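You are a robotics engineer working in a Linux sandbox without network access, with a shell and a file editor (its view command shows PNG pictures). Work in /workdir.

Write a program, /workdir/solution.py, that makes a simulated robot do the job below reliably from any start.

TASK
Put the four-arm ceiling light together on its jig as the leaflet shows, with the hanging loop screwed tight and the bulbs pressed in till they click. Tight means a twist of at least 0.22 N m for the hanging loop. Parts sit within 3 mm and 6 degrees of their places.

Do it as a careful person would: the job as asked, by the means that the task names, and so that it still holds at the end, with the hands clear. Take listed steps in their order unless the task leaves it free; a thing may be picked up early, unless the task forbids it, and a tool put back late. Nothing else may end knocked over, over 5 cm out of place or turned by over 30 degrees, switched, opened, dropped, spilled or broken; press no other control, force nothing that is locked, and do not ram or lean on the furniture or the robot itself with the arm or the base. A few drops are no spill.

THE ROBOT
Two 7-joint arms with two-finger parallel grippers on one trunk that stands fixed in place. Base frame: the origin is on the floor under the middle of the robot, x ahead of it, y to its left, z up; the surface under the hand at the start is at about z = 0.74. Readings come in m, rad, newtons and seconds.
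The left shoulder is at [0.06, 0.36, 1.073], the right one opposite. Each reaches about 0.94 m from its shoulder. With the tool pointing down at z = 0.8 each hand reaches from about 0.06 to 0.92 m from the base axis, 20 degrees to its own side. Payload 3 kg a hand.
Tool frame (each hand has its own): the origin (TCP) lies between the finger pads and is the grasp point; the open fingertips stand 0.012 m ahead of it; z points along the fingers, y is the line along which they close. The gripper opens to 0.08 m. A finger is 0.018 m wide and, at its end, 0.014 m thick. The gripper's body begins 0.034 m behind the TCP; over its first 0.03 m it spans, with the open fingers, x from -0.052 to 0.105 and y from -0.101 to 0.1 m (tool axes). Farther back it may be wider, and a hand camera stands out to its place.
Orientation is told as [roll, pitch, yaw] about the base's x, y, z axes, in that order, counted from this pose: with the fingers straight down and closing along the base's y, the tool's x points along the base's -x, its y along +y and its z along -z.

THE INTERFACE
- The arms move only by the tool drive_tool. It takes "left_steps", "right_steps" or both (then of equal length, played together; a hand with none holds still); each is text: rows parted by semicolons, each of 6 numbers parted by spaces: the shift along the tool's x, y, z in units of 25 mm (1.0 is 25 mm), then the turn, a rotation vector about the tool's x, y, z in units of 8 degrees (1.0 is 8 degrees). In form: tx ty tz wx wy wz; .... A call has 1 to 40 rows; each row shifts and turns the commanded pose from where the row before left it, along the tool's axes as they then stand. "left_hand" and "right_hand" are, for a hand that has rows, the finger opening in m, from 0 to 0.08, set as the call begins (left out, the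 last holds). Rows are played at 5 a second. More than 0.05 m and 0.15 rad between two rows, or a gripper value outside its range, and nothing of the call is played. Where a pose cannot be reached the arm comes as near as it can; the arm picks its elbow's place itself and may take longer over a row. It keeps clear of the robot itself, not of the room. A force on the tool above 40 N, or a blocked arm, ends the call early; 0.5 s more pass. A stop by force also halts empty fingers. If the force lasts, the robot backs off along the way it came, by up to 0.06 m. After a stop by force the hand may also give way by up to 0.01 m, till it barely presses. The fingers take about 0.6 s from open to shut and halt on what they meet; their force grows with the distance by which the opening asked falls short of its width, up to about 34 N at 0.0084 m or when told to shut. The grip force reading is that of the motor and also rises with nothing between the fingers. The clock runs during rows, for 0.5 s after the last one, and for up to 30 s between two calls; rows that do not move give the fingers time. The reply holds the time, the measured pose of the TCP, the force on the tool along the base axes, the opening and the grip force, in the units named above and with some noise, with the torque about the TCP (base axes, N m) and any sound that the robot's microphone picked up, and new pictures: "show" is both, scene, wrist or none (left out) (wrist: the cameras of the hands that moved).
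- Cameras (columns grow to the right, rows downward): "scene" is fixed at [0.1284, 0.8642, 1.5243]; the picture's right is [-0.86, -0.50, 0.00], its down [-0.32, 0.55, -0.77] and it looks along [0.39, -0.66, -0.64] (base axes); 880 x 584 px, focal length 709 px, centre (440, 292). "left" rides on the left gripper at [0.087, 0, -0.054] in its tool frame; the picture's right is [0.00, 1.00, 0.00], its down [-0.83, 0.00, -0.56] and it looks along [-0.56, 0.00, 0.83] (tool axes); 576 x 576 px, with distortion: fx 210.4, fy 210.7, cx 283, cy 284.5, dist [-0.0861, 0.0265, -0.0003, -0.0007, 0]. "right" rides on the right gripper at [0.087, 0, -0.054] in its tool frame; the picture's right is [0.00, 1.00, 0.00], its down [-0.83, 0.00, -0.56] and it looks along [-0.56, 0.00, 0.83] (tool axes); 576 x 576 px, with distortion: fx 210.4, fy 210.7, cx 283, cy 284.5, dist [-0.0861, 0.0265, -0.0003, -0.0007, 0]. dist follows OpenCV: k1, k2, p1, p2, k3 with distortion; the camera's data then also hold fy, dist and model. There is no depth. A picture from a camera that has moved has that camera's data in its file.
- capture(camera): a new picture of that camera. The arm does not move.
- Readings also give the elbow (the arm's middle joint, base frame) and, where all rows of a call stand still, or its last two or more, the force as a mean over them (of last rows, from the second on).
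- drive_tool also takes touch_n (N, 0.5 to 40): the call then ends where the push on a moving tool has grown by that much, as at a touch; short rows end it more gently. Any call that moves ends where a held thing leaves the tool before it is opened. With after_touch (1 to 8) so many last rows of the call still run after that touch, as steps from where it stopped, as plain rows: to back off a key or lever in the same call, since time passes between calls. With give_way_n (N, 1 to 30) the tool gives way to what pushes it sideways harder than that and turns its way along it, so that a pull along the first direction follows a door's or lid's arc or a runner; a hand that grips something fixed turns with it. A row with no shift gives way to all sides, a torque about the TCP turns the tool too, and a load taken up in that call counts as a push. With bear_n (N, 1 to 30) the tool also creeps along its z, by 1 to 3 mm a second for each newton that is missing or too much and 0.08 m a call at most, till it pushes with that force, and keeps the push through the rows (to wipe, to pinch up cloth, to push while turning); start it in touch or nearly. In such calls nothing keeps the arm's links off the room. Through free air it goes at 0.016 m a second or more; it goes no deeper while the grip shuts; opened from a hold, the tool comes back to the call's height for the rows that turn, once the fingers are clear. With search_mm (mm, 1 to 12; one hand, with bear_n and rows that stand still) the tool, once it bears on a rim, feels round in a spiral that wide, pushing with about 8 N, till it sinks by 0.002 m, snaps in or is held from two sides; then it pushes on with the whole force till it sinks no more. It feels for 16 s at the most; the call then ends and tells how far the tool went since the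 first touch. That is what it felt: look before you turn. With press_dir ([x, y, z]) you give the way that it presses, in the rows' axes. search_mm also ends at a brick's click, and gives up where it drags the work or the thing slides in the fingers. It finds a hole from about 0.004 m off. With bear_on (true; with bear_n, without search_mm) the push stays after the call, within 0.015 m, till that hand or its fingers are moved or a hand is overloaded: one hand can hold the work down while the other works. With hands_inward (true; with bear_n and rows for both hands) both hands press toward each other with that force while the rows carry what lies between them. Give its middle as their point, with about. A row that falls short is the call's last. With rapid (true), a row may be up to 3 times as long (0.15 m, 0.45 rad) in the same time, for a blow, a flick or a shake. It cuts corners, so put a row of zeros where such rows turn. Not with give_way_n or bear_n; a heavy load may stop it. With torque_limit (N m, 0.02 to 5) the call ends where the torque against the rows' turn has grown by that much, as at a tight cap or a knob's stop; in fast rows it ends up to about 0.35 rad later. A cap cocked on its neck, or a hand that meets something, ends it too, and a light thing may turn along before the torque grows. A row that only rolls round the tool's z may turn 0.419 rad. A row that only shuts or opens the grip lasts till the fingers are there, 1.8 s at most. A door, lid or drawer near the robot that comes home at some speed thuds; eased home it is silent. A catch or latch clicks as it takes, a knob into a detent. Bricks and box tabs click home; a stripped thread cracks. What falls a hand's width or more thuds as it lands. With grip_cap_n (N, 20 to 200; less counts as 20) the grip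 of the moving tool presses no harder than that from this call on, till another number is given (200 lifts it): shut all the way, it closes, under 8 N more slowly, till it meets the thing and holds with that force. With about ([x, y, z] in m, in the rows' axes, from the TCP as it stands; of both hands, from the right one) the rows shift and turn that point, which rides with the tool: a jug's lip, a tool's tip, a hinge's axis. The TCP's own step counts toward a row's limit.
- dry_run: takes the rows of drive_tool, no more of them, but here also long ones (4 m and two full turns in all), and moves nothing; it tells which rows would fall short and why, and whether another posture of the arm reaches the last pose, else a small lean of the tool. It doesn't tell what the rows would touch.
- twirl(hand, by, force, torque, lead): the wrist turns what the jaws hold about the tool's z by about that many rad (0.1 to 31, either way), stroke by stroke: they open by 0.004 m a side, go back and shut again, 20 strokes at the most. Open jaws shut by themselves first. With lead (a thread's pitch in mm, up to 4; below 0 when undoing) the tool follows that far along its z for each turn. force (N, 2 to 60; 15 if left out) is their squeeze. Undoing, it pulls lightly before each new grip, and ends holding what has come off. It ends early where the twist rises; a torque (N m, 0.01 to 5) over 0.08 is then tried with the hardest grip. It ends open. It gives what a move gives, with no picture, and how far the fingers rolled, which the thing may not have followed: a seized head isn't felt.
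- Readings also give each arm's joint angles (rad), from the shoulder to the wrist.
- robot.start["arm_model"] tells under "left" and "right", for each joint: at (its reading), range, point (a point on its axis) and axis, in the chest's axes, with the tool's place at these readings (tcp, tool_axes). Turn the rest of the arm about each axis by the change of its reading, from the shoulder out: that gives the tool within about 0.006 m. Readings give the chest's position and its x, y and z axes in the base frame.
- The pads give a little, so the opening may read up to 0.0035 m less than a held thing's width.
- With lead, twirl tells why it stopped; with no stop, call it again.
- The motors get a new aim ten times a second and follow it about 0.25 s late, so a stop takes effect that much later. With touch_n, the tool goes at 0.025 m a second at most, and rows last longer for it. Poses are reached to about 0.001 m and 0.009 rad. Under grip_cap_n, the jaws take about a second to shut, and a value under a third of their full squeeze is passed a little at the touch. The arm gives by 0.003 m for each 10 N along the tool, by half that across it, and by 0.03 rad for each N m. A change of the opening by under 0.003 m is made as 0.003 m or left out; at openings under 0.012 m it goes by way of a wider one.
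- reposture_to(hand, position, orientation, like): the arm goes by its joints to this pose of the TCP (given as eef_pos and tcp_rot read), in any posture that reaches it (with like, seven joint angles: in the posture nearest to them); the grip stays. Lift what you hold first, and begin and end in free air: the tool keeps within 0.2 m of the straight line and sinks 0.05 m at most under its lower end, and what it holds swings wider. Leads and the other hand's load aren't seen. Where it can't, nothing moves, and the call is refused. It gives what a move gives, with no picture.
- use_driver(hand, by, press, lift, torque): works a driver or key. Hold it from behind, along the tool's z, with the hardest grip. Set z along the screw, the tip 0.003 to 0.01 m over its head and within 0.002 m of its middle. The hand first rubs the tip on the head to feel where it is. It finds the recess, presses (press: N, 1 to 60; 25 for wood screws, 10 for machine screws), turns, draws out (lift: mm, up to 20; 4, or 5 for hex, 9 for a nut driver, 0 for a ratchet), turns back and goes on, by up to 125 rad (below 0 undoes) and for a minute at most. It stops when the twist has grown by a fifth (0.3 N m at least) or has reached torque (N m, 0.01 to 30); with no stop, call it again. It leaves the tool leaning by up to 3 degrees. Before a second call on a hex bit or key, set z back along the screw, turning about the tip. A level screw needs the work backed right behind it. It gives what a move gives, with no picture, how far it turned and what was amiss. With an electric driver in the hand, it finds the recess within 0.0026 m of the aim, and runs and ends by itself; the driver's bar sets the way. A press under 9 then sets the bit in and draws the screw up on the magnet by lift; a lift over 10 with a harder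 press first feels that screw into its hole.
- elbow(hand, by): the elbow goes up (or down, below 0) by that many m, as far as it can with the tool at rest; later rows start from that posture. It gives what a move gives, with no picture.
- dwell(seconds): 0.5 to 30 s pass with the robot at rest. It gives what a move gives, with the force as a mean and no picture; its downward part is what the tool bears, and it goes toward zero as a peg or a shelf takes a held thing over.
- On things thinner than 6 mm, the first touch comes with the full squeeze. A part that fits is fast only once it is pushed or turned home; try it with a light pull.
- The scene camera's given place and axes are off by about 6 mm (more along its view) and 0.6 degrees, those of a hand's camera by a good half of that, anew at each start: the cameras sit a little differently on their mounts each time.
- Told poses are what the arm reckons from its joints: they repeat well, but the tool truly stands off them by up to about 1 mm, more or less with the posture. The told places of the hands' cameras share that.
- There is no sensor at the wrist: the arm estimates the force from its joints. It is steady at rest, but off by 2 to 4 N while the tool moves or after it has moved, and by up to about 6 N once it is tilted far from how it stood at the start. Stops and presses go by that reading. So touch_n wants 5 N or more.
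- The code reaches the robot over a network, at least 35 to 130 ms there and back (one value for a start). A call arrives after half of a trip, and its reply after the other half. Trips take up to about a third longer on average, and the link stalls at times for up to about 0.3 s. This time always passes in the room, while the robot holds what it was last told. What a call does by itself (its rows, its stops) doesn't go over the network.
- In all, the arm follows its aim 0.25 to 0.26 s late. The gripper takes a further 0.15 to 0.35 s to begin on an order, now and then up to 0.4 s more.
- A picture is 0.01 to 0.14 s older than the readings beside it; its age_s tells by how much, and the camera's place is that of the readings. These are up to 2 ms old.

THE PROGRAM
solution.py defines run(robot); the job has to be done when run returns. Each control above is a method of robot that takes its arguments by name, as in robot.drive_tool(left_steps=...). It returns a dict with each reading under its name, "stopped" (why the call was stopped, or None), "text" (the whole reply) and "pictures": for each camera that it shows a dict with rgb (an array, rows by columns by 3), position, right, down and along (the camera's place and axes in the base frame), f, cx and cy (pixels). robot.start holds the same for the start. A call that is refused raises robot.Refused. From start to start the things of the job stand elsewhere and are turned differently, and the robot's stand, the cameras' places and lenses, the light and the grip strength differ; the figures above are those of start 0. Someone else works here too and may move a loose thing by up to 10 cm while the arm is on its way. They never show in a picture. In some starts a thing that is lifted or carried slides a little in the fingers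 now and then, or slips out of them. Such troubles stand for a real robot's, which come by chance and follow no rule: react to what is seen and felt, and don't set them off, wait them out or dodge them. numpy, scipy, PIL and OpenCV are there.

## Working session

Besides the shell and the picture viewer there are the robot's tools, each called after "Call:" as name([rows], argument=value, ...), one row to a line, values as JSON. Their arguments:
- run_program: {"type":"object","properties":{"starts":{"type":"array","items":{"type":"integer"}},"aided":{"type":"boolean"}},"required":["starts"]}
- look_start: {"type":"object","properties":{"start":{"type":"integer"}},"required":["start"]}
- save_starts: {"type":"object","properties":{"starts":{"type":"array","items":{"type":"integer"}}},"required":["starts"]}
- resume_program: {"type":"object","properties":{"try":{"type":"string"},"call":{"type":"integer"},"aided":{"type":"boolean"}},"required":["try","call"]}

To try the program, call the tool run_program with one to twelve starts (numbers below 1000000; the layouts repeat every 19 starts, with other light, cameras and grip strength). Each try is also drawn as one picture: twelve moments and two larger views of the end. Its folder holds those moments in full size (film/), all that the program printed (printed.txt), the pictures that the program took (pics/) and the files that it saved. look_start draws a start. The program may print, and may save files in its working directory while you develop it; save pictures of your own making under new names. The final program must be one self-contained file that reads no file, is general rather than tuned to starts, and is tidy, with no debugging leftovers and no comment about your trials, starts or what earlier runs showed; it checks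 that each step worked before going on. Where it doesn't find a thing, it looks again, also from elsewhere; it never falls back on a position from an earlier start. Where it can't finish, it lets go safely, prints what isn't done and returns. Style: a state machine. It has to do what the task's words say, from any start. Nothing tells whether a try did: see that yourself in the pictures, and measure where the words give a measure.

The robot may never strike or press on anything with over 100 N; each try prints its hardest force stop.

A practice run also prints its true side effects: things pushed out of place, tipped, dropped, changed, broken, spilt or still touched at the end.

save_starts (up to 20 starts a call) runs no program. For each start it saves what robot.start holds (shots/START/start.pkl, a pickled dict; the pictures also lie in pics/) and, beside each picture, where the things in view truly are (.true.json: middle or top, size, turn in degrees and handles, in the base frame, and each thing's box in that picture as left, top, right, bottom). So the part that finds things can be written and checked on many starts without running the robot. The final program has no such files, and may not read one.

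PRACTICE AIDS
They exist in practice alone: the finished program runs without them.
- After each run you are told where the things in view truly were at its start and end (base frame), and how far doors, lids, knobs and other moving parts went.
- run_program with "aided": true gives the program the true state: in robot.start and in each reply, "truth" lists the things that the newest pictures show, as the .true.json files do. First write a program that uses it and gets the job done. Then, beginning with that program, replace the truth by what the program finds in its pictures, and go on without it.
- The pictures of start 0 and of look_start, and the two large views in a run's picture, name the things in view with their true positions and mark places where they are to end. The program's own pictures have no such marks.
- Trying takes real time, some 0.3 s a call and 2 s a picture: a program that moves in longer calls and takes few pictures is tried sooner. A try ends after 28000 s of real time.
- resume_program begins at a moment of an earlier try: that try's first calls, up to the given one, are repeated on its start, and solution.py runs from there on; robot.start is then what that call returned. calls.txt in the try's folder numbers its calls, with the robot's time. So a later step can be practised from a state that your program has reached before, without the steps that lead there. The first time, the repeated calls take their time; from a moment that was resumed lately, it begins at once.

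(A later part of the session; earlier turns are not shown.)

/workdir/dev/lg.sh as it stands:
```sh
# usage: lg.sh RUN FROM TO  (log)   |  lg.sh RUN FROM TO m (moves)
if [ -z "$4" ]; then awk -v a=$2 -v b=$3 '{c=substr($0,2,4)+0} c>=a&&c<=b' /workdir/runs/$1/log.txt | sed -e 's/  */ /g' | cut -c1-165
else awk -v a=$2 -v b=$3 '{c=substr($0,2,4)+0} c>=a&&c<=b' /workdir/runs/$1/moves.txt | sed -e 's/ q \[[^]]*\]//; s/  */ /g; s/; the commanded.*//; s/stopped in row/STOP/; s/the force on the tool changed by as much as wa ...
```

Call:
run_program(starts=[48,59,51,52,53,55,56,63], aided=true)

```text
start 48: the program ran to its end; ended at 1859 s after 613 calls; force stops 0; side effects: none; picture: runs/032_start48/film.png
truly, at the start (base frame, m): light arm middle [0.715, 0.354, 0.777], turned -177.0 degrees; glass dish middle [0.599, -0.037, 0.747], turned -167.0 degrees; candle tube middle [0.771, -0.274, 0.76], turned 55.0 degrees; light arm middle [0.6, 0.06, 0.777], turned -12.0 degrees; glass dish middle [0.932, -0.382, 0.747], turned 28.0 degrees; candle tube middle [0.598, -0.337, 0.76], turned 125.0 degrees; light arm middle [0.778, 0.135, 0.777], turned 91.0 degrees; glass dish middle [0.511, -0.521, 0.747], turned -35.0 degrees; candle tube middle [0.662, -0.243, 0.76], turned 55.0 degrees; light arm middle [0.696, 0.206, 0.777], turned 88.0 degrees; glass dish middle [0.518, -0.163, 0.747], turned 73.0 degrees; candle tube middle [0.595, -0.172, 0.76], turned -89.0 degrees; brass column middle [0.575, 0.276, 0.783], turned 6.0 degrees; candle bulb middle [0.494, -0.265, 0.752], turned -54.0 degrees; candle bulb middle [0.535, -0.394, 0.752], turned 161.0 degrees; candle bulb middle [0.585, -0.267, 0.752], turned -136.0 degrees
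truly, at the end (base frame, m): light arm middle [0.75, -0.02, 0.812], turned 45.0 degrees; glass dish middle [0.782, -0.151, 0.811], turned 165.0 degrees; candle tube middle [0.782, 0.011, 0.829], turned 70.0 degrees; light arm middle [0.75, -0.12, 0.812], turned -45.0 degrees; glass dish middle [0.782, 0.011, 0.811], turned 122.0 degrees; candle tube middle [0.621, 0.012, 0.829], turned 169.0 degrees; light arm middle [0.65, -0.119, 0.812], turned -135.0 degrees; glass dish middle [0.621, 0.014, 0.811], turned 70.0 degrees; candle tube middle [0.781, -0.151, 0.829], turned 117.0 degrees; light arm middle [0.651, -0.019, 0.812], turned 134.0 degrees; glass dish middle [0.619, -0.15, 0.811], turned -122.0 degrees; candle tube middle [0.619, -0.15, 0.829], turned -165.0 degrees; brass column middle [0.7, -0.069, 0.841], turned 125.0 degrees; candle bulb middle [0.618, -0.15, 0.868], turned -90.0 degrees; candle bulb middle [0.781, -0.151, 0.868], turned -123.0 degrees; candle bulb middle [0.621, 0.013, 0.868], turned 45.0 degrees
The light is put together.

start 59: the program ran to its end; ended at 1940 s after 607 calls; force stops 0; side effects: none; picture: runs/032_start59/film.png
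truly, at the start (base frame, m): light arm middle [0.647, 0.257, 0.777], turned -155.0 degrees; glass dish middle [0.797, 0.106, 0.747], turned 92.0 degrees; candle tube middle [0.671, -0.303, 0.76], turned 104.0 degrees; light arm middle [0.452, 0.267, 0.777], turned 32.0 degrees; glass dish middle [0.482, -0.11, 0.747], turned -171.0 degrees; candle tube middle [0.687, 0.025, 0.76], turned -44.0 degrees; light arm middle [0.542, 0.585, 0.777], turned -24.0 degrees; glass dish middle [0.604, -0.316, 0.747], turned 80.0 degrees; candle tube middle [0.755, -0.339, 0.76], turned -111.0 degrees; light arm middle [0.588, 0.348, 0.777], turned 0.0 degrees; glass dish middle [0.849, -0.394, 0.747], turned 48.0 degrees; candle tube middle [0.651, -0.246, 0.76], turned -179.0 degrees; brass column middle [0.747, 0.559, 0.783], turned -154.0 degrees; candle bulb middle [0.563, 0.117, 0.752], turned -134.0 degrees; candle bulb middle [0.913, -0.164, 0.752], turned 177.0 degrees; candle bulb middle [0.762, -0.187, 0.753], turned 60.0 degrees
truly, at the end (base frame, m): light arm middle [0.75, 0.08, 0.812], turned -45.0 degrees; glass dish middle [0.782, 0.049, 0.811], turned 58.0 degrees; candle tube middle [0.782, 0.211, 0.829], turned -32.0 degrees; light arm middle [0.65, 0.18, 0.812], turned 135.0 degrees; glass dish middle [0.781, 0.21, 0.811], turned 23.0 degrees; candle tube middle [0.782, 0.05, 0.829], turned -180.0 degrees; light arm middle [0.649, 0.081, 0.813], turned -136.0 degrees; glass dish middle [0.619, 0.212, 0.811], turned 80.0 degrees; candle tube middle [0.618, 0.05, 0.829], turned -21.0 degrees; light arm middle [0.75, 0.18, 0.812], turned 45.0 degrees; glass dish middle [0.617, 0.051, 0.811], turned -141.0 degrees; candle tube middle [0.619, 0.212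, 0.829], turned -75.0 degrees; brass column middle [0.7, 0.131, 0.841], turned 156.0 degrees; candle bulb middle [0.619, 0.212, 0.868], turned 45.0 degrees; candle bulb middle [0.782, 0.211, 0.868], turned 90.0 degrees; candle bulb middle [0.781, 0.049, 0.868], turned -120.0 degrees
The dish slipped out of the fingers.
The light is put together.

start 51: the program ran to its end; ended at 1819 s after 604 calls; force stops 0; side effects: none; picture: runs/032_start51/film.png
truly, at the start (base frame, m): light arm middle [0.613, 0.445, 0.777], turned -122.0 degrees; glass dish middle [0.475, -0.264, 0.747], turned 80.0 degrees; candle tube middle [0.528, -0.33, 0.76], turned 6.0 degrees; light arm middle [0.493, 0.126, 0.777], turned 171.0 degrees; glass dish middle [0.51, -0.031, 0.747], turned -16.0 degrees; candle tube middle [0.791, 0.118, 0.76], turned 78.0 degrees; light arm middle [0.734, 0.207, 0.777], turned -71.0 degrees; glass dish middle [0.934, -0.245, 0.747], turned -52.0 degrees; candle tube middle [0.917, -0.351, 0.76], turned -73.0 degrees; light arm middle [0.734, 0.52, 0.777], turned -64.0 degrees; glass dish middle [0.705, -0.203, 0.747], turned -112.0 degrees; candle tube middle [0.574, -0.141, 0.76], turned 127.0 degrees; brass column middle [0.918, 0.379, 0.783], turned -41.0 degrees; candle bulb middle [0.693, -0.055, 0.752], turned 11.0 degrees; candle bulb middle [0.789, -0.075, 0.752], turned 59.0 degrees; candle bulb middle [0.654, -0.127, 0.752], turned 64.0 degrees
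truly, at the end (base frame, m): light arm middle [0.65, 0.131, 0.812], turned 134.0 degrees; glass dish middle [0.619, 0.0, 0.811], turned -70.0 degrees; candle tube middle [0.619, 0.163, 0.829], turned 172.0 degrees; light arm middle [0.749, 0.03, 0.812], turned -46.0 degrees; glass dish middle [0.783, 0.161, 0.811], turned -167.0 degrees; candle tube middle [0.782, 0.16, 0.829], turned 121.0 degrees; light arm middle [0.65, 0.031, 0.812], turned -135.0 degrees; glass dish middle [0.78, -0.001, 0.811], turned 143.0 degrees; candle tube middle [0.619, -0.001, 0.829], turned 17.0 degrees; light arm middle [0.751, 0.13, 0.812], turned 44.0 degrees; glass dish middle [0.621, 0.162, 0.811], turned 54.0 degrees; candle tube middle [0.78, -0.001, 0.829], turned -97.0 degrees; brass column middle [0.7, 0.08, 0.841], turned -118.0 degrees; candle bulb middle [0.78, -0.002, 0.868], turned -135.0 degrees; candle bulb middle [0.62, 0.163, 0.868], turned 45.0 degrees; candle bulb middle [0.619, 0.0, 0.868], turned -92.0 degrees
The light is put together.

start 52: the program ran to its end; ended at 1868 s after 590 calls; force stops 0; side effects: none; picture: runs/032_start52/film.png
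truly, at the start (base frame, m): light arm middle [0.713, 0.201, 0.777], turned -160.0 degrees; glass dish middle [0.518, -0.173, 0.747], turned -158.0 degrees; candle tube middle [0.525, -0.044, 0.76], turned 58.0 degrees; light arm middle [0.492, 0.097, 0.777], turned 31.0 degrees; glass dish middle [0.358, -0.226, 0.747], turned -93.0 degrees; candle tube middle [0.765, -0.016, 0.76], turned 176.0 degrees; light arm middle [0.669, 0.279, 0.777], turned 165.0 degrees; glass dish middle [0.857, -0.29, 0.747], turned -179.0 degrees; candle tube middle [0.734, -0.498, 0.76], turned 77.0 degrees; light arm middle [0.461, 0.32, 0.777], turned -120.0 degrees; glass dish middle [0.707, -0.212, 0.747], turned -73.0 degrees; candle tube middle [0.593, 0.042, 0.76], turned 74.0 degrees; brass column middle [0.609, 0.366, 0.783], turned -86.0 degrees; candle bulb middle [0.736, -0.133, 0.752], turned 49.0 degrees; candle bulb middle [0.723, -0.418, 0.752], turned -113.0 degrees; candle bulb middle [0.521, -0.317, 0.752], turned -167.0 degrees
truly, at the end (base frame, m): light arm middle [0.7, 0.08, 0.812], turned 45.0 degrees; glass dish middle [0.732, 0.111, 0.811], turned 10.0 degrees; candle tube middle [0.732, -0.05, 0.829], turned -16.0 degrees; light arm middle [0.7, -0.02, 0.812], turned -45.0 degrees; glass dish middle [0.57, 0.112, 0.811], turned -18.0 degrees; candle tube middle [0.731, 0.112, 0.829], turned -168.0 degrees; light arm middle [0.6, -0.02, 0.812], turned -135.0 degrees; glass dish middle [0.57, -0.052, 0.811], turned -148.0 degrees; candle tube middle [0.57, 0.113, 0.829], turned 137.0 degrees; light arm middle [0.601, 0.081, 0.812], turned 135.0 degrees; glass dish middle [0.731, -0.05, 0.811], turned 122.0 degrees; candle tube middle [0.57, -0.052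, 0.829], turned 164.0 degrees; brass column middle [0.65, 0.03, 0.841], turned -177.0 degrees; candle bulb middle [0.731, 0.111, 0.868], turned 105.0 degrees; candle bulb middle [0.731, -0.051, 0.868], turned -135.0 degrees; candle bulb middle [0.569, -0.052, 0.868], turned -76.0 degrees
The light is put together.

start 53: the program ran to its end; ended at 1724 s after 576 calls; force stops 0; side effects: none; picture: runs/032_start53/film.png
truly, at the start (base frame, m): light arm middle [0.663, 0.366, 0.777], turned -23.0 degrees; glass dish middle [0.598, 0.115, 0.747], turned -149.0 degrees; candle tube middle [0.644, -0.003, 0.76], turned -65.0 degrees; light arm middle [0.492, 0.397, 0.777], turned 58.0 degrees; glass dish middle [0.736, -0.143, 0.747], turned -79.0 degrees; candle tube middle [0.49, 0.058, 0.76], turned 32.0 degrees; light arm middle [0.525, 0.574, 0.777], turned -3.0 degrees; glass dish middle [0.798, 0.099, 0.747], turned -176.0 degrees; candle tube middle [0.852, -0.177, 0.76], turned 108.0 degrees; light arm middle [0.79, 0.339, 0.777], turned -61.0 degrees; glass dish middle [0.542, -0.067, 0.747], turned -177.0 degrees; candle tube middle [0.566, -0.242, 0.76], turned -178.0 degrees; brass column middle [0.767, 0.545, 0.783], turned 89.0 degrees; candle bulb middle [0.772, 0.007, 0.752], turned -163.0 degrees; candle bulb middle [0.874, -0.361, 0.752], turned 113.0 degrees; candle bulb middle [0.496, -0.163, 0.752], turned -135.0 degrees
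truly, at the end (base frame, m): light arm middle [0.75, 0.08, 0.812], turned -46.0 degrees; glass dish middle [0.621, 0.212, 0.811], turned -15.0 degrees; candle tube middle [0.62, 0.212, 0.829], turned 174.0 degrees; light arm middle [0.651, 0.181, 0.812], turned 134.0 degrees; glass dish middle [0.781, 0.049, 0.811], turned -63.0 degrees; candle tube middle [0.618, 0.051, 0.829], turned 31.0 degrees; light arm middle [0.75, 0.18, 0.812], turned 45.0 degrees; glass dish middle [0.782, 0.211, 0.811], turned -11.0 degrees; candle tube middle [0.781, 0.211, 0.829], turned 1.0 degrees; light arm middle [0.649, 0.081, 0.812], turned -136.0 degrees; glass dish middle [0.618, 0.05, 0.811], turned -177.0 degrees; candle tube middle [0.781, 0.048, 0.829], turned -29.0 degrees; brass column middle [0.7, 0.13, 0.841], turned 57.0 degrees; candle bulb middle [0.78, 0.048, 0.868], turned -120.0 degrees; candle bulb middle [0.781, 0.211, 0.868], turned 105.0 degrees; candle bulb middle [0.618, 0.05, 0.868], turned -77.0 degrees
The light is put together.

start 55: the program ran to its end; ended at 1616 s after 535 calls; force stops 0; side effects: none; picture: runs/032_start55/film.png
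truly, at the start (base frame, m): light arm middle [0.877, 0.443, 0.777], turned 174.0 degrees; glass dish middle [0.552, 0.037, 0.747], turned 57.0 degrees; candle tube middle [0.498, 0.306, 0.76], turned -173.0 degrees; light arm middle [0.636, 0.266, 0.777], turned -68.0 degrees; glass dish middle [0.938, -0.278, 0.747], turned -35.0 degrees; candle tube middle [0.474, -0.001, 0.76], turned 121.0 degrees; light arm middle [0.75, 0.408, 0.777], turned 121.0 degrees; glass dish middle [0.663, -0.122, 0.747], turned 109.0 degrees; candle tube middle [0.69, 0.023, 0.76], turned -106.0 degrees; light arm middle [0.574, 0.501, 0.777], turned -169.0 degrees; glass dish middle [0.569, -0.355, 0.747], turned -170.0 degrees; candle tube middle [0.671, -0.044, 0.76], turned 66.0 degrees; brass column middle [0.861, 0.539, 0.783], turned -142.0 degrees; candle bulb middle [0.468, -0.161, 0.752], turned -9.0 degrees; candle bulb middle [0.666, -0.316, 0.752], turned 8.0 degrees; candle bulb middle [0.858, -0.194, 0.752], turned -55.0 degrees
truly, at the end (base frame, m): light arm middle [0.65, 0.081, 0.812], turned -135.0 degrees; glass dish middle [0.619, 0.05, 0.811], turned 103.0 degrees; candle tube middle [0.619, 0.212, 0.829], turned 81.0 degrees; light arm middle [0.75, 0.08, 0.812], turned -45.0 degrees; glass dish middle [0.781, 0.05, 0.811], turned 41.0 degrees; candle tube middle [0.618, 0.049, 0.829], turned 1.0 degrees; light arm middle [0.751, 0.18, 0.812], turned 45.0 degrees; glass dish middle [0.782, 0.21, 0.811], turned 64.0 degrees; candle tube middle [0.783, 0.211, 0.829], turned -104.0 degrees; light arm middle [0.65, 0.181, 0.812], turned 135.0 degrees; glass dish middle [0.62, 0.213, 0.811], turned -80.0 degrees; candle tube middle [0.781, 0.05, 0.829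], turned -39.0 degrees; brass column middle [0.7, 0.131, 0.841], turned 36.0 degrees; candle bulb middle [0.62, 0.212, 0.868], turned 59.0 degrees; candle bulb middle [0.619, 0.05, 0.868], turned -89.0 degrees; candle bulb middle [0.782, 0.211, 0.868], turned 105.0 degrees
The light is put together.

start 56: the program ran to its end; ended at 1730 s after 535 calls; force stops 0; side effects: none; picture: runs/032_start56/film.png
truly, at the start (base frame, m): light arm middle [0.452, 0.146, 0.777], turned 102.0 degrees; glass dish middle [0.706, -0.123, 0.747], turned -158.0 degrees; candle tube middle [0.649, -0.353, 0.76], turned -115.0 degrees; light arm middle [0.578, 0.076, 0.777], turned -82.0 degrees; glass dish middle [0.935, -0.25, 0.747], turned -120.0 degrees; candle tube middle [0.489, 0.015, 0.76], turned 23.0 degrees; light arm middle [0.734, 0.168, 0.777], turned 4.0 degrees; glass dish middle [0.516, -0.062, 0.747], turned -137.0 degrees; candle tube middle [0.626, -0.119, 0.76], turned 101.0 degrees; light arm middle [0.584, 0.238, 0.777], turned 51.0 degrees; glass dish middle [0.44, -0.231, 0.747], turned -134.0 degrees; candle tube middle [0.622, -0.285, 0.76], turned -45.0 degrees; brass column middle [0.853, 0.401, 0.783], turned -48.0 degrees; candle bulb middle [0.725, -0.415, 0.752], turned 99.0 degrees; candle bulb middle [0.802, -0.18, 0.752], turned 35.0 degrees; candle bulb middle [0.754, -0.278, 0.752], turned 1.0 degrees
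truly, at the end (base frame, m): light arm middle [0.749, -0.021, 0.812], turned -46.0 degrees; glass dish middle [0.779, -0.052, 0.811], turned -158.0 degrees; candle tube middle [0.781, 0.111, 0.829], turned 95.0 degrees; light arm middle [0.75, 0.08, 0.812], turned 45.0 degrees; glass dish middle [0.781, 0.111, 0.811], turned -90.0 degrees; candle tube middle [0.779, -0.052, 0.829], turned -96.0 degrees; light arm middle [0.649, -0.02, 0.812], turned -136.0 degrees; glass dish middle [0.621, 0.112, 0.811], turned 178.0 degrees; candle tube middle [0.618, -0.05, 0.829], turned 87.0 degrees; light arm middle [0.651, 0.08, 0.812], turned 134.0 degrees; glass dish middle [0.619, -0.05, 0.811], turned 136.0 degrees; candle tube middle [0.62, 0.111, 0.829], turned -30.0 degrees; brass column middle [0.7, 0.03, 0.841], turned -124.0 degrees; candle bulb middle [0.781, 0.111, 0.868], turned 105.0 degrees; candle bulb middle [0.62, 0.112, 0.868], turned 45.0 degrees; candle bulb middle [0.78, -0.052, 0.868], turned -134.0 degrees
The light is put together.

start 63: the program ran to its end; ended at 922 s after 326 calls; force stops 1, the hardest at 40 N; side effects: none; picture: runs/032_start63/film.png
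truly, at the start (base frame, m): light arm middle [0.533, 0.514, 0.777], turned -33.0 degrees; glass dish middle [0.587, -0.252, 0.747], turned -112.0 degrees; candle tube middle [0.562, -0.126, 0.76], turned -157.0 degrees; light arm middle [0.46, 0.17, 0.777], turned 79.0 degrees; glass dish middle [0.353, -0.092, 0.747], turned -128.0 degrees; candle tube middle [0.843, -0.135, 0.76], turned 46.0 degrees; light arm middle [0.662, 0.358, 0.777], turned 167.0 degrees; glass dish middle [0.686, -0.067, 0.747], turned 99.0 degrees; candle tube middle [0.706, -0.293, 0.76], turned 115.0 degrees; light arm middle [0.539, 0.622, 0.777], turned -27.0 degrees; glass dish middle [0.925, -0.224, 0.747], turned -165.0 degrees; candle tube middle [0.509, -0.194, 0.76], turned 125.0 degrees; brass column middle [0.748, 0.562, 0.783], turned -47.0 degrees; candle bulb middle [0.652, 0.085, 0.752], turned 24.0 degrees; candle bulb middle [0.616, -0.026, 0.752], turned 3.0 degrees; candle bulb middle [0.386, 0.106, 0.752], turned 105.0 degrees
truly, at the end (base frame, m): light arm middle [0.599, 0.13, 0.812], turned -135.0 degrees; glass dish middle [0.587, -0.252, 0.747], turned -112.0 degrees; candle tube middle [0.562, -0.126, 0.76], turned -157.0 degrees; light arm middle [0.6, 0.231, 0.812], turned 135.0 degrees; glass dish middle [0.353, -0.092, 0.747], turned -128.0 degrees; candle tube middle [0.843, -0.135, 0.76], turned 46.0 degrees; light arm middle [0.7, 0.23, 0.812], turned 45.0 degrees; glass dish middle [0.686, -0.067, 0.747], turned 99.0 degrees; candle tube middle [0.706, -0.293, 0.76], turned 115.0 degrees; light arm middle [0.7, 0.13, 0.812], turned -45.0 degrees; glass dish middle [0.925, -0.224, 0.747], turned -165.0 degrees; candle tube middle [0.509,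 -0.194, 0.76], turned 125.0 degrees; brass column middle [0.65, 0.18, 0.841], turned -83.0 degrees; candle bulb middle [0.501, -0.02, 0.752], turned -107.0 degrees; candle bulb middle [0.616, -0.026, 0.752], turned 3.0 degrees; candle bulb middle [0.386, 0.106, 0.752], turned 105.0 degrees
The arm slipped out of the fingers.
The arm slipped out of the fingers.
Not done: 4 x dish not fitted; 4 x candle tube not fitted; 4 x bulb not fitted; the hanging loop is not tight.
```

```bash
cd /workdir; python dev/sum.py 032_start63 -v | cut -c1-190 | tail -42
```

```text
== 032_start63 10 moves 1 aside 0 snaps [ 326    922] END real 589 cpu 92 mem 299
     41 choos MOVE left LOOP [611 266 747] cost 9.0 DRAG z [0.0, 0.0, -1.0] by [ 0. 60] cpu 7.9
     50 drag ! ['stopped in row 17 (left hand): the force on the tool passed its limit at 40 N (the readings are from after
     51 searc SEARCH
     57 searc found LOOP [602 323 747] 0.59
     57 choos MOVE left BULB [652 84 751] cost 2.5 along 29 aside 0 skew 0 pitch 0 open 39 yaw -50 -> ASIDE [529 -20 753] cpu 1.2
     70 choos MOVE left ARM [459 170 777] cost 0.5 along 66 aside 0 skew 0 pitch -20 open 31 yaw -165 -> SEAT [568 261 775 ] cpu 0.7
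     85 choos MOVE left ARM [533 514 777] cost 0.5 along 66 aside 0 skew 0 pitch 20 open 31 yaw -15 -> SEAT [569 99 775 ] cpu 0.7
     91 grasp ! ['stopped in row 4 (left hand): the held thing left the tool
     93 searc SEARCH
     99 searc found ARM [530 512 777] 0.66 ERR [0.5 0.3 0.5] tilt 0.0/0 dyaw 0.2
     99 choos MOVE left ARM [538 622 777] cost 0.4 along 66 aside 0 skew 0 pitch 0 open 31 yaw 0 -> SEAT [731 99 775 ] cpu 0.7
     115 choos MOVE left ARM [662 357 777] cost 0.5 along 66 aside 0 skew 0 pitch 0 open 31 yaw -75 -> SEAT [569 99 775 ] cpu 0.7
     123 carry ! ['stopped in row 8 (left hand): the held thing left the tool
     131 searc found LOOP [606 315 747] 0.48
     131 searc found ARM [619 375 748] 0.54 ERR [-0.2 -0.7 -0.4] tilt 97/98 dyaw -0.2
     131 choos MOVE left ARM [530 512 777] cost 0.5 along 66 aside 0 skew 0 pitch 20 open 31 yaw 30 -> SEAT [569 99 775 ] cpu 0.8
     147 choos MOVE left ARM [619 375 748] cost 0.8 along 62 aside 0 skew 0 pitch 45 open 31 yaw -235 -> SEAT [731 261 775 ] cpu 0.1
     164 choos MOVE left COLUMN [747 562 782] cost 0.4 along 79 aside 0 skew 0 pitch 0 open 38 yaw -30 -> SEAT [650 180 799 ] cpu 0.6
     180 choos MOVE left LOOP [606 314 747] cost 1.0 along 8 aside 0 skew 0 pitch 45 open 35 yaw -253 -> SEAT [650 180 890] cpu 0.1
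     274 screw support LOOP [648 181 912] 0.35
     282 screw support LOOP [648 182 911] 0.4
     290 screw support LOOP [649 182 911] 0.41
     298 screw support LOOP [649 182 911] 0.38
     306 screw support LOOP [649 182 911] 0.35
     314 screw support LOOP [649 182 911] 0.34
     326 finis Not done: 4 x dish not fitted; 4 x candle tube not fitted; 4 x bulb not fitted; the hanging loop is not tight.
```

```bash
cd /workdir; sh dev/lg.sh 032_start63 47 52 m;  sh dev/lg.sh 032_start63 186 208; sh dev/lg.sh 032_start63 186 212 m; echo ...;  sh dev/lg.sh 032_start63 258 290 m
```

```text
[ 47 229.3] l 2 {'show': 'wrist'} -> [619.6 249.1 844.4] [ 0.3 0. -60.2] F [-0.7 0.5 0.3] T [-0.11, 0.13, -0.11] w 0.0 
[ 48 231.0] l 5 {} -> [621.6 249.7 786. ] [ 0.3 0. -60.2] F [0.6 0.7 0.5] T [-0.08, 0.17, 0.1] w 0.0 
[ 49 232.7] l 11 {'touch_n': 5} -> [621.2 249.2 773.2] [ 0.3 0. -60.2] F [-0.5 -0.4 0.9] T [-0.04, -0.08, 0.11] w 0.0 ["STOP 6 (left hand): touch
[ 50 236.6] l 17 {'touch_n': 20} -> [619.9 303.8 772.6] [ 0.2 0. -60.1] F [-0.9 -0.2 1.2] T [0.06, -0.01, 0.06] w 2.8 ['STOP 17 (left hand): the force on the tool passed its limit at 40 N (the reading
[ 51 238.1] l 5 {} -> [619.4 304.1 821.6] [ 0.2 -0.1 -60.1] F [-0.2 -0.1 0.6] T [-0.08, 0.1, -0.02] w 0.0 
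[ 52 244.5] l 25 {'left_hand': 0.08} -> [651. 275.7 899.7] [ -0.1 0.1 -165.1] F [-0.3 0.7 -0.3] T [-0.09, 0.05, 0.0] w 80.1 
[ 186 625] CARRY
[ 188 638] INSERT
[ 189 639] settle [0.7 0.3 0. ] [-0. -0.1 -0. ]
[ 189 639] hold True sup 0.62 moved [ 0. 0. -0.1] [0.6 1.1 0.2] 
[ 189 639] seat sup 0.61 moved [-0.7 -0.2 0.4] [0. 0. 0.] [649.7 180.1 890.9]
[ 190 641] lower gap 0.5 xy [-0.3 -0.6] F [-3.4 -0.8 -1.7] 
[ 191 642] settle [-0.3 -0.6 0.4] [ 0.4 -0.1 -0.1]
[ 191 642] hold True sup 0.64 moved [ 0.2 -0.1 -0.2] [0.5 0. 0.2] 
[ 191 642] seat sup 0.60 moved [-0.5 -0.2 0.3] [0. 0. 0.] [649.8 180.2 890.8]
[ 192 643] lower gap 0.4 xy [0.4 0.2] F [-3.3 -0.7 -1.6] 
[ 193 645] lower gap 4.6 xy [0.5 0.7] F [-3.2 0.3 -0.7] stop
[ 193 645] RELEASE
[ 196 649] settle [ 0.3 0.2 -0.4] [0.1 0.3 0. ]
[ 196 649] seat sup 0.62 moved [-0.5 -0.2 0.2] [0. 0. 0.] [649.9 180.1 890.7]
[ 196 649] support LOOP [650.2 180.4 914. ] 0.54 
[ 196 649] CHOOSE
[ 196 649] SCREW
[ 199 660] settle [-0. 0.8 0.3] [-0.1 0.2 0.1]
[ 199 660] support LOOP [650.1 180.8 913.5] 0.61 
[ 202 665] lower gap -0.1 xy [ 0.4 -0.1] F [-0.2 0.1 0.3] 
[ 203 666] grip w 5.3
[ 206 673] settle [0.1 0.1 0. ] [-0.4 -0.2 0. ]
[ 208 676] grip w 5.3
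[ 186 625.1] l 4 {} -> [610.7 300.1 792.6] [ 0.1 45. 105.8] F [-2.9 -1.1 -1.8] T [-0.07, -0.1, 0.18] w 20.3 
[ 187 634.3] l 40 {} -> [648.1 214.7 940.3] [-47.9 -30.1 -32.1] F [-3.1 0.2 -2. ] T [-0.2, -0.08, 0.15] w 20.3 
[ 188 637.6] l 14 {} -> [652.8 186.3 920. ] [ -0.2 -58.3 -106.1] F [-3.4 -0.9 -1.3] T [0.0, -0.04, 0.3] w 19.9 
[ 189 638.6] l 2 {'show': 'wrist'} -> [652.7 186.2 919.7] [ -0.3 -58.3 -106. ] F [-3.2 -0.7 -1.4] T [-0.02, 0.0, 0.3] w 19.9 
[ 190 640.7] l 7 {'touch_n': 7} -> [651. 185.1 909.4] [ -0.2 -59. -106.2] F [-3.4 -0.8 -1.7] T [-0.07, -0.15, 0.36] w 19.9 
[ 191 641.7] l 2 {'show': 'wrist'} -> [651. 185.1 909.3] [ -0.2 -59. -106.1] F [-3.5 -0.8 -1.6] T [-0.07, -0.15, 0.37] w 19.9 
[ 192 643.4] l 5 {'touch_n': 7} -> [651.8 185.7 906.2] [ -0.7 -59.4 -105.7] F [-3.3 -0.7 -1.6] T [-0.08, -0.09, 0.29] w 19.9 
[ 193 645.4] l 8 {'touch_n': 7} -> [651.9 186.2 897.9] [ -0.7 -59.4 -105.7] F [-3.2 0.3 -0.7] T [-0.22, -0.13, 0.34] w 19.9 ["STOP 7 (left hand): touch
[ 194 646.4] l 1 {'left_hand': 0.0349} -> [651.9 186.2 897.8] [ -0.7 -59.4 -105.7] F [-3.1 0. -1.1] T [-0.22, -0.14, 0.32] w 35.0 
[ 195 647.7] l 4 {} -> [651.8 185.7 942.7] [ -0.7 -59.4 -105.7] F [-3.2 0.5 -1. ] T [-0.08, 0.0, 0.21] w 35.0 
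[ 196 648.7] l 2 {'show': 'wrist'} -> [651.7 185.7 942.5] [ -0.7 -59.4 -105.7] F [-3.3 0.4 -1. ] T [-0.08, -0.01, 0.24] w 35.0 
[ 197 657.8] l 40 {'left_hand': 0.046} -> [ 649.1 182.2 1011.2] [ -1.5 0.4 -25.4] F [-1.8 -1.3 0.3] T [0.1, -0.08, 0.05] w 46.2 
[ 198 658.9] l 2 {'left_hand': 0.046} -> [650.1 180.5 984.9] [ -0.1 0.2 -23.6] F [-0.3 0.2 0.1] T [-0.05, -0.07, 0.08] w 46.2 
[ 199 659.8] l 2 {'show': 'wrist'} -> [650.3 181. 985.1] [ -0.1 0.1 -23.6] F [-0.6 0.2 0.3] T [-0.03, -0.11, 0.06] w 46.2 
[ 200 661.1] l 3 {} -> [650.3 180.9 985.2] [ 0. 0.1 -27.4] F [-0.7 0.4 0.3] T [-0.05, -0.15, 0.03] w 46.2 
[ 201 662.0] l 2 {} -> [650.3 180.6 964.9] [ 0. 0.1 -27.4] F [-1.4 0.1 0.2] T [-0.07, -0.07, 0.14] w 46.2 
[ 202 665.0] l 12 {'touch_n': 7} -> [650.6 180.5 934.7] [ 0. 0.1 -27.4] F [-0.2 0.1 0.3] T [-0.03, 0.0, 0.04] w 46.2 
[ 203 666.3] l 1 {'left_hand': 0.0} -> [650.2 180.1 934.6] [ 0. 0.1 -27.4] F [-0.8 -0.6 0.4] T [-0.09, -0.02, 0.03] w 5.3 
[ 204 669.3] l 12 {'torque_limit': 0.28} -> [649.8 180.1 934.1] [ 0. 0.1 -134.9] F [-1.5 -0.8 0.6] T [0.02, -0.04, 0.03] w 5.3 
[ 205 670.8] l 1 {'left_hand': 0.046} -> [650.3 180.6 934.3] [ 0. 0.1 -134.9] F [-2.1 -0.8 0.7] T [-0.02, -0.03, 0.0] w 45.5 
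[ 206 673.4] l 10 {} -> [650.3 180.7 934.8] [-0.4 0.1 45. ] F [-0.5 -0.4 0.2] T [-0.02, 0.01, -0.05] w 45.5 
[ 207 674.1] l 1 {} -> [649.8 180.1 933.6] [ 0.2 0. 44.9] F [-0.6 -0.8 0.2] T [0.04, -0.01, 0.11] w 45.5 
[ 208 675.7] l 1 {'left_hand': 0.0} -> [649.8 180.1 933.7] [ 0.1 0. 44.9] F [-0.5 -0.8 0.2] T [0.03, 0.01, 0.1] w 5.3 
[ 209 680.6] l 18 {'torque_limit': 0.28} -> [650.2 180.4 933.2] [ -0.2 0.1 -134.9] F [-0.3 -0.6 -0.1] T [-0.05, 0.02, 0.12] w 5.3 
[ 210 682.5] l 1 {'left_hand': 0.046} -> [650.1 180.5 934.1] [ -0.2 0.1 -134.9] F [-1.4 -0.9 -1.4] T [0.11, -0.03, 0.13] w 45.5 
[ 211 685.0] l 10 {} -> [650.3 180.6 933.9] [-0.1 -0.1 45.1] F [0.2 0.1 0.3] T [-0.02, 0.03, 0.05] w 45.5 
[ 212 685.8] l 1 {} -> [650.1 180.1 934.2] [-0.1 -0.1 44.9] F [0.2 0. 0.3] T [0.0, 0.05, 0.02] w 45.5 
...
[ 258 782.0] l 1 {} -> [650.4 180.3 928.9] [-0.1 -0.1 45.2] F [-0.2 -1.4 -0.2] T [0.06, -0.05, 0.03] w 45.5 
[ 259 783.4] l 1 {'left_hand': 0.0} -> [650.2 180.5 928.9] [-0.1 -0.1 45.2] F [-0.7 -0.8 -0.2] T [0.07, -0.03, 0.06] w 5.3 
[ 260 788.3] l 18 {'torque_limit': 0.28} -> [649.9 180.2 928.4] [ 0. 0. -135.] F [-1. -1.2 -2.2] T [0.08, -0.13, -0.05] w 5.3 
[ 261 790.4] l 1 {'left_hand': 0.046} -> [649.6 180.1 929.4] [ 0. 0. -135.] F [-0.8 -1. -1.3] T [0.04, -0.08, -0.07] w 45.5 
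[ 262 792.9] l 10 {} -> [649.9 180.3 929.4] [ 0.2 0.2 45.3] F [-0.6 -0.7 0.2] T [0.06, 0.04, 0.17] w 45.5 
[ 263 793.7] l 1 {} -> [650. 180.3 929.4] [ 0.2 0.2 45.1] F [-0.6 -0.6 0.1] T [0.06, 0.05, 0.18] w 45.5 
[ 264 795.2] l 1 {'left_hand': 0.0} -> [650.5 180.6 929.2] [ 0.1 -0.3 45.2] F [-0.5 -0.1 1.2] T [0.08, 0.06, 0.15] w 5.3 
[ 265 800.2] l 18 {'torque_limit': 0.28} -> [649.7 179.4 928.8] [ 0.1 -0.2 -121.9] F [-2.9 -1.7 0.8] T [0.09, -0.15, 0.39] w 5.9 ['STOP 18 (left hand): the torque grew by the amount asked
[ 266 801.7] l 3 {'torque_limit': 0.28} -> [649.3 178.8 928.8] [ 0.2 0. -134.5] F [-3.2 -2.5 -0.7] T [-0.01, -0.13, 0.49] w 9.5 
[ 267 803.3] l 1 {'left_hand': 0.046} -> [649.3 178.7 928.8] [ 0.4 0. -134.3] F [-0.4 -0.4 -0.6] T [0.05, -0.11, 0.0] w 46.2 
[ 268 805.8] l 10 {} -> [650.1 179.9 928.6] [-0.2 0.3 44.5] F [-0.7 -0.5 -0.5] T [0.01, -0.07, 0.06] w 46.2 
[ 269 806.6] l 1 {} -> [649.5 180.4 928.9] [ 0.2 -0.2 44.5] F [-0.8 -0.9 -0.6] T [-0.02, -0.08, 0.03] w 46.2 
[ 270 807.8] l 1 {'left_hand': 0.0} -> [650. 180.2 928.9] [ 0.1 -0.1 45.3] F [-0.4 -1.9 -0.7] T [0.0, -0.03, 0.49] w 9.8 
[ 271 808.9] l 1 {'left_hand': 0.046} -> [650. 180.2 929. ] [ 0.1 -0.1 44.8] F [-0.6 -1.6 -0.8] T [0.09, -0.02, 0.08] w 45.8 
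[ 272 810.4] l 5 {} -> [649.6 180.2 979.1] [ 0.1 -0.1 44.8] F [ 0.9 -0.7 -1.1] T [0.1, 0.1, 0.02] w 45.8 
[ 273 814.2] l 15 {'left_hand': 0.046} -> [649.8 180.5 985.1] [ 0.2 -0.1 -27.7] F [ 0.8 -1.5 -0.7] T [0.07, 0.04, 0.0] w 45.8 
[ 274 815.2] l 2 {'show': 'wrist'} -> [649.8 180.5 985.1] [ 0.2 -0.1 -27.6] F [ 0.8 -1.4 -0.7] T [0.05, 0.05, -0.01] w 45.8 
[ 275 816.4] l 3 {} -> [649.8 180.6 984.7] [ 0.2 -0.1 -37. ] F [-0.2 -0.6 -0.4] T [-0.02, 0.03, 0.08] w 45.8 
[ 276 817.4] l 2 {} -> [649.2 181.7 964.2] [ 0.2 -0.1 -36.9] F [ 0. -0.9 0.3] T [0.17, -0.03, 0.07] w 45.8 
[ 277 820.3] l 12 {'touch_n': 7} -> [649.3 181.4 934.3] [ 0.2 -0.1 -36.9] F [-0.7 -0.1 0.1] T [0.01, -0.07, 0.15] w 45.8 
[ 278 822.0] l 1 {'left_hand': 0.0} -> [649.2 180.9 936.4] [ 0.1 -0.1 -37.2] F [-0.5 -1.1 2.9] T [-0.01, -0.14, 0.04] w 24.5 
[ 279 823.1] l 1 {'left_hand': 0.046} -> [648.8 181.2 933.9] [ 0.1 -0.1 -37.2] F [-0.9 -0.5 2. ] T [0.04, -0.1, -0.01] w 46.5 
[ 280 824.7] l 5 {} -> [648.9 182. 984.2] [ 0.1 -0.1 -37.2] F [-1. -1.1 -0.2] T [0.04, -0.05, 0.02] w 46.5 
[ 281 826.8] l 7 {'left_hand': 0.046} -> [648.8 181.5 983.2] [ 0.1 -0.1 -37.2] F [-0.4 -1.4 0.1] T [0.09, 0.07, 0.07] w 46.5 
[ 282 827.8] l 2 {'show': 'wrist'} -> [648.8 181.5 983.2] [ 0.1 -0.1 -37.2] F [-0.4 -1.4 0.1] T [0.09, 0.08, 0.08] w 46.5 
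[ 283 829.0] l 3 {} -> [648.8 181.1 982.4] [ 0.1 -0.1 -45. ] F [-0.5 -1.2 -0.4] T [0.1, -0.02, 0.12] w 46.5 
[ 284 829.9] l 2 {} -> [648.8 181.2 962.5] [ 0.1 0. -45. ] F [-0.5 -1. 0. ] T [0.09, 0.06, 0.2] w 46.5 
[ 285 832.9] l 12 {'touch_n': 7} -> [648.8 182. 932.2] [ 0. -0.1 -44.9] F [-0.1 -0.5 0. ] T [0.05, 0.01, 0.07] w 46.5 
[ 286 834.5] l 1 {'left_hand': 0.0} -> [649. 181.2 935.5] [ 0.1 -0.2 -45.1] F [-1.2 -0.1 3.7] T [0.02, -0.02, -0.12] w 24.5 
[ 287 836.5] l 1 {'left_hand': 0.046} -> [648.8 181.4 936.2] [ 0.1 -0.2 -45.5] F [ 0.1 -0.1 -0.1] T [0.03, -0.01, -0.04] w 45.8 
[ 288 838.1] l 5 {} -> [649. 181.7 982. ] [ -0.1 0.1 -45.1] F [-0.3 0. -1.1] T [-0.07, 0.1, -0.05] w 45.8 
[ 289 840.2] l 7 {'left_hand': 0.046} -> [649. 181.8 981.9] [ -0.1 0.1 -45. ] F [-0.4 0. -0.8] T [-0.08, 0.09, -0.05] w 45.8 
[ 290 841.1] l 2 {'show': 'wrist'} -> [649. 181.8 982. ] [ -0.1 0.1 -45.1] F [-0.4 0. -0.8] T [-0.09, 0.08, -0.05] w 45.8 
```

```bash
cd /workdir; ls; ls src dev runs | head -120; wc -l src/*.py
```

```text
dev
pics
runs
shots
solution.py
src
start0
dev:
a.png
acc.py
b.png
both.sh
build.py
c.png
cal1.pkl
cal10.pkl
cal11.pkl
cal12.pkl
cal13.pkl
cal14.pkl
cal15.pkl
cal16.pkl
cal17.pkl
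cal18.pkl
cal19.pkl
cal2.pkl
cal3.pkl
cal4.pkl
cal5.pkl
cal6.pkl
cal7.pkl
cal8.pkl
cal9.pkl
cam.py
clutter1.pkl
clutter10.pkl
clutter11.pkl
clutter12.pkl
clutter13.pkl
clutter14.pkl
clutter15.pkl
clutter16.pkl
clutter17.pkl
clutter18.pkl
clutter19.pkl
clutter2.pkl
clutter3.pkl
clutter4.pkl
clutter5.pkl
clutter6.pkl
clutter7.pkl
clutter8.pkl
clutter9.pkl
col.pkl
dev.sh
dims.py
ed.py
env.py
faults.txt
found1.pkl
found10.pkl
found11.pkl
found12.pkl
found13.pkl
found14.pkl
found15.pkl
found16.pkl
found17.pkl
found18.pkl
found19.pkl
found2.pkl
found3.pkl
found4.pkl
found5.pkl
found6.pkl
found7.pkl
found8.pkl
found9.pkl
hooks.py
last.py
lg.sh
lib0.py
m0.png
m1.png
m2.png
m3.png
m4.png
mont.py
o1
o2
resume.txt
rl.py
src_025
src_026
src_027
src_029
src_030
sum.py
t1.py
t10.py
t11.py
t12.py
t13.py
t14.py
t15.py
t16.py
t17.py
t18.py
t19.py
t2.py
t20.py
t21.py
t22.py
t23.py
t24.py
t25.py
t26.py
t27.py
t28.py
t29.py
t3.py
t30.py
t31.py
t32.py
t33.py
t4.py
t5.py
   103 src/a_head.py
   176 src/b_solids.py
    68 src/c_parts.py
   194 src/d_view.py
   114 src/e_fit.py
   306 src/f_find.py
   168 src/g_hand.py
   220 src/h_space.py
   372 src/i_plan.py
   216 src/j_bench.py
   555 src/z_run.py
  2492 total
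```

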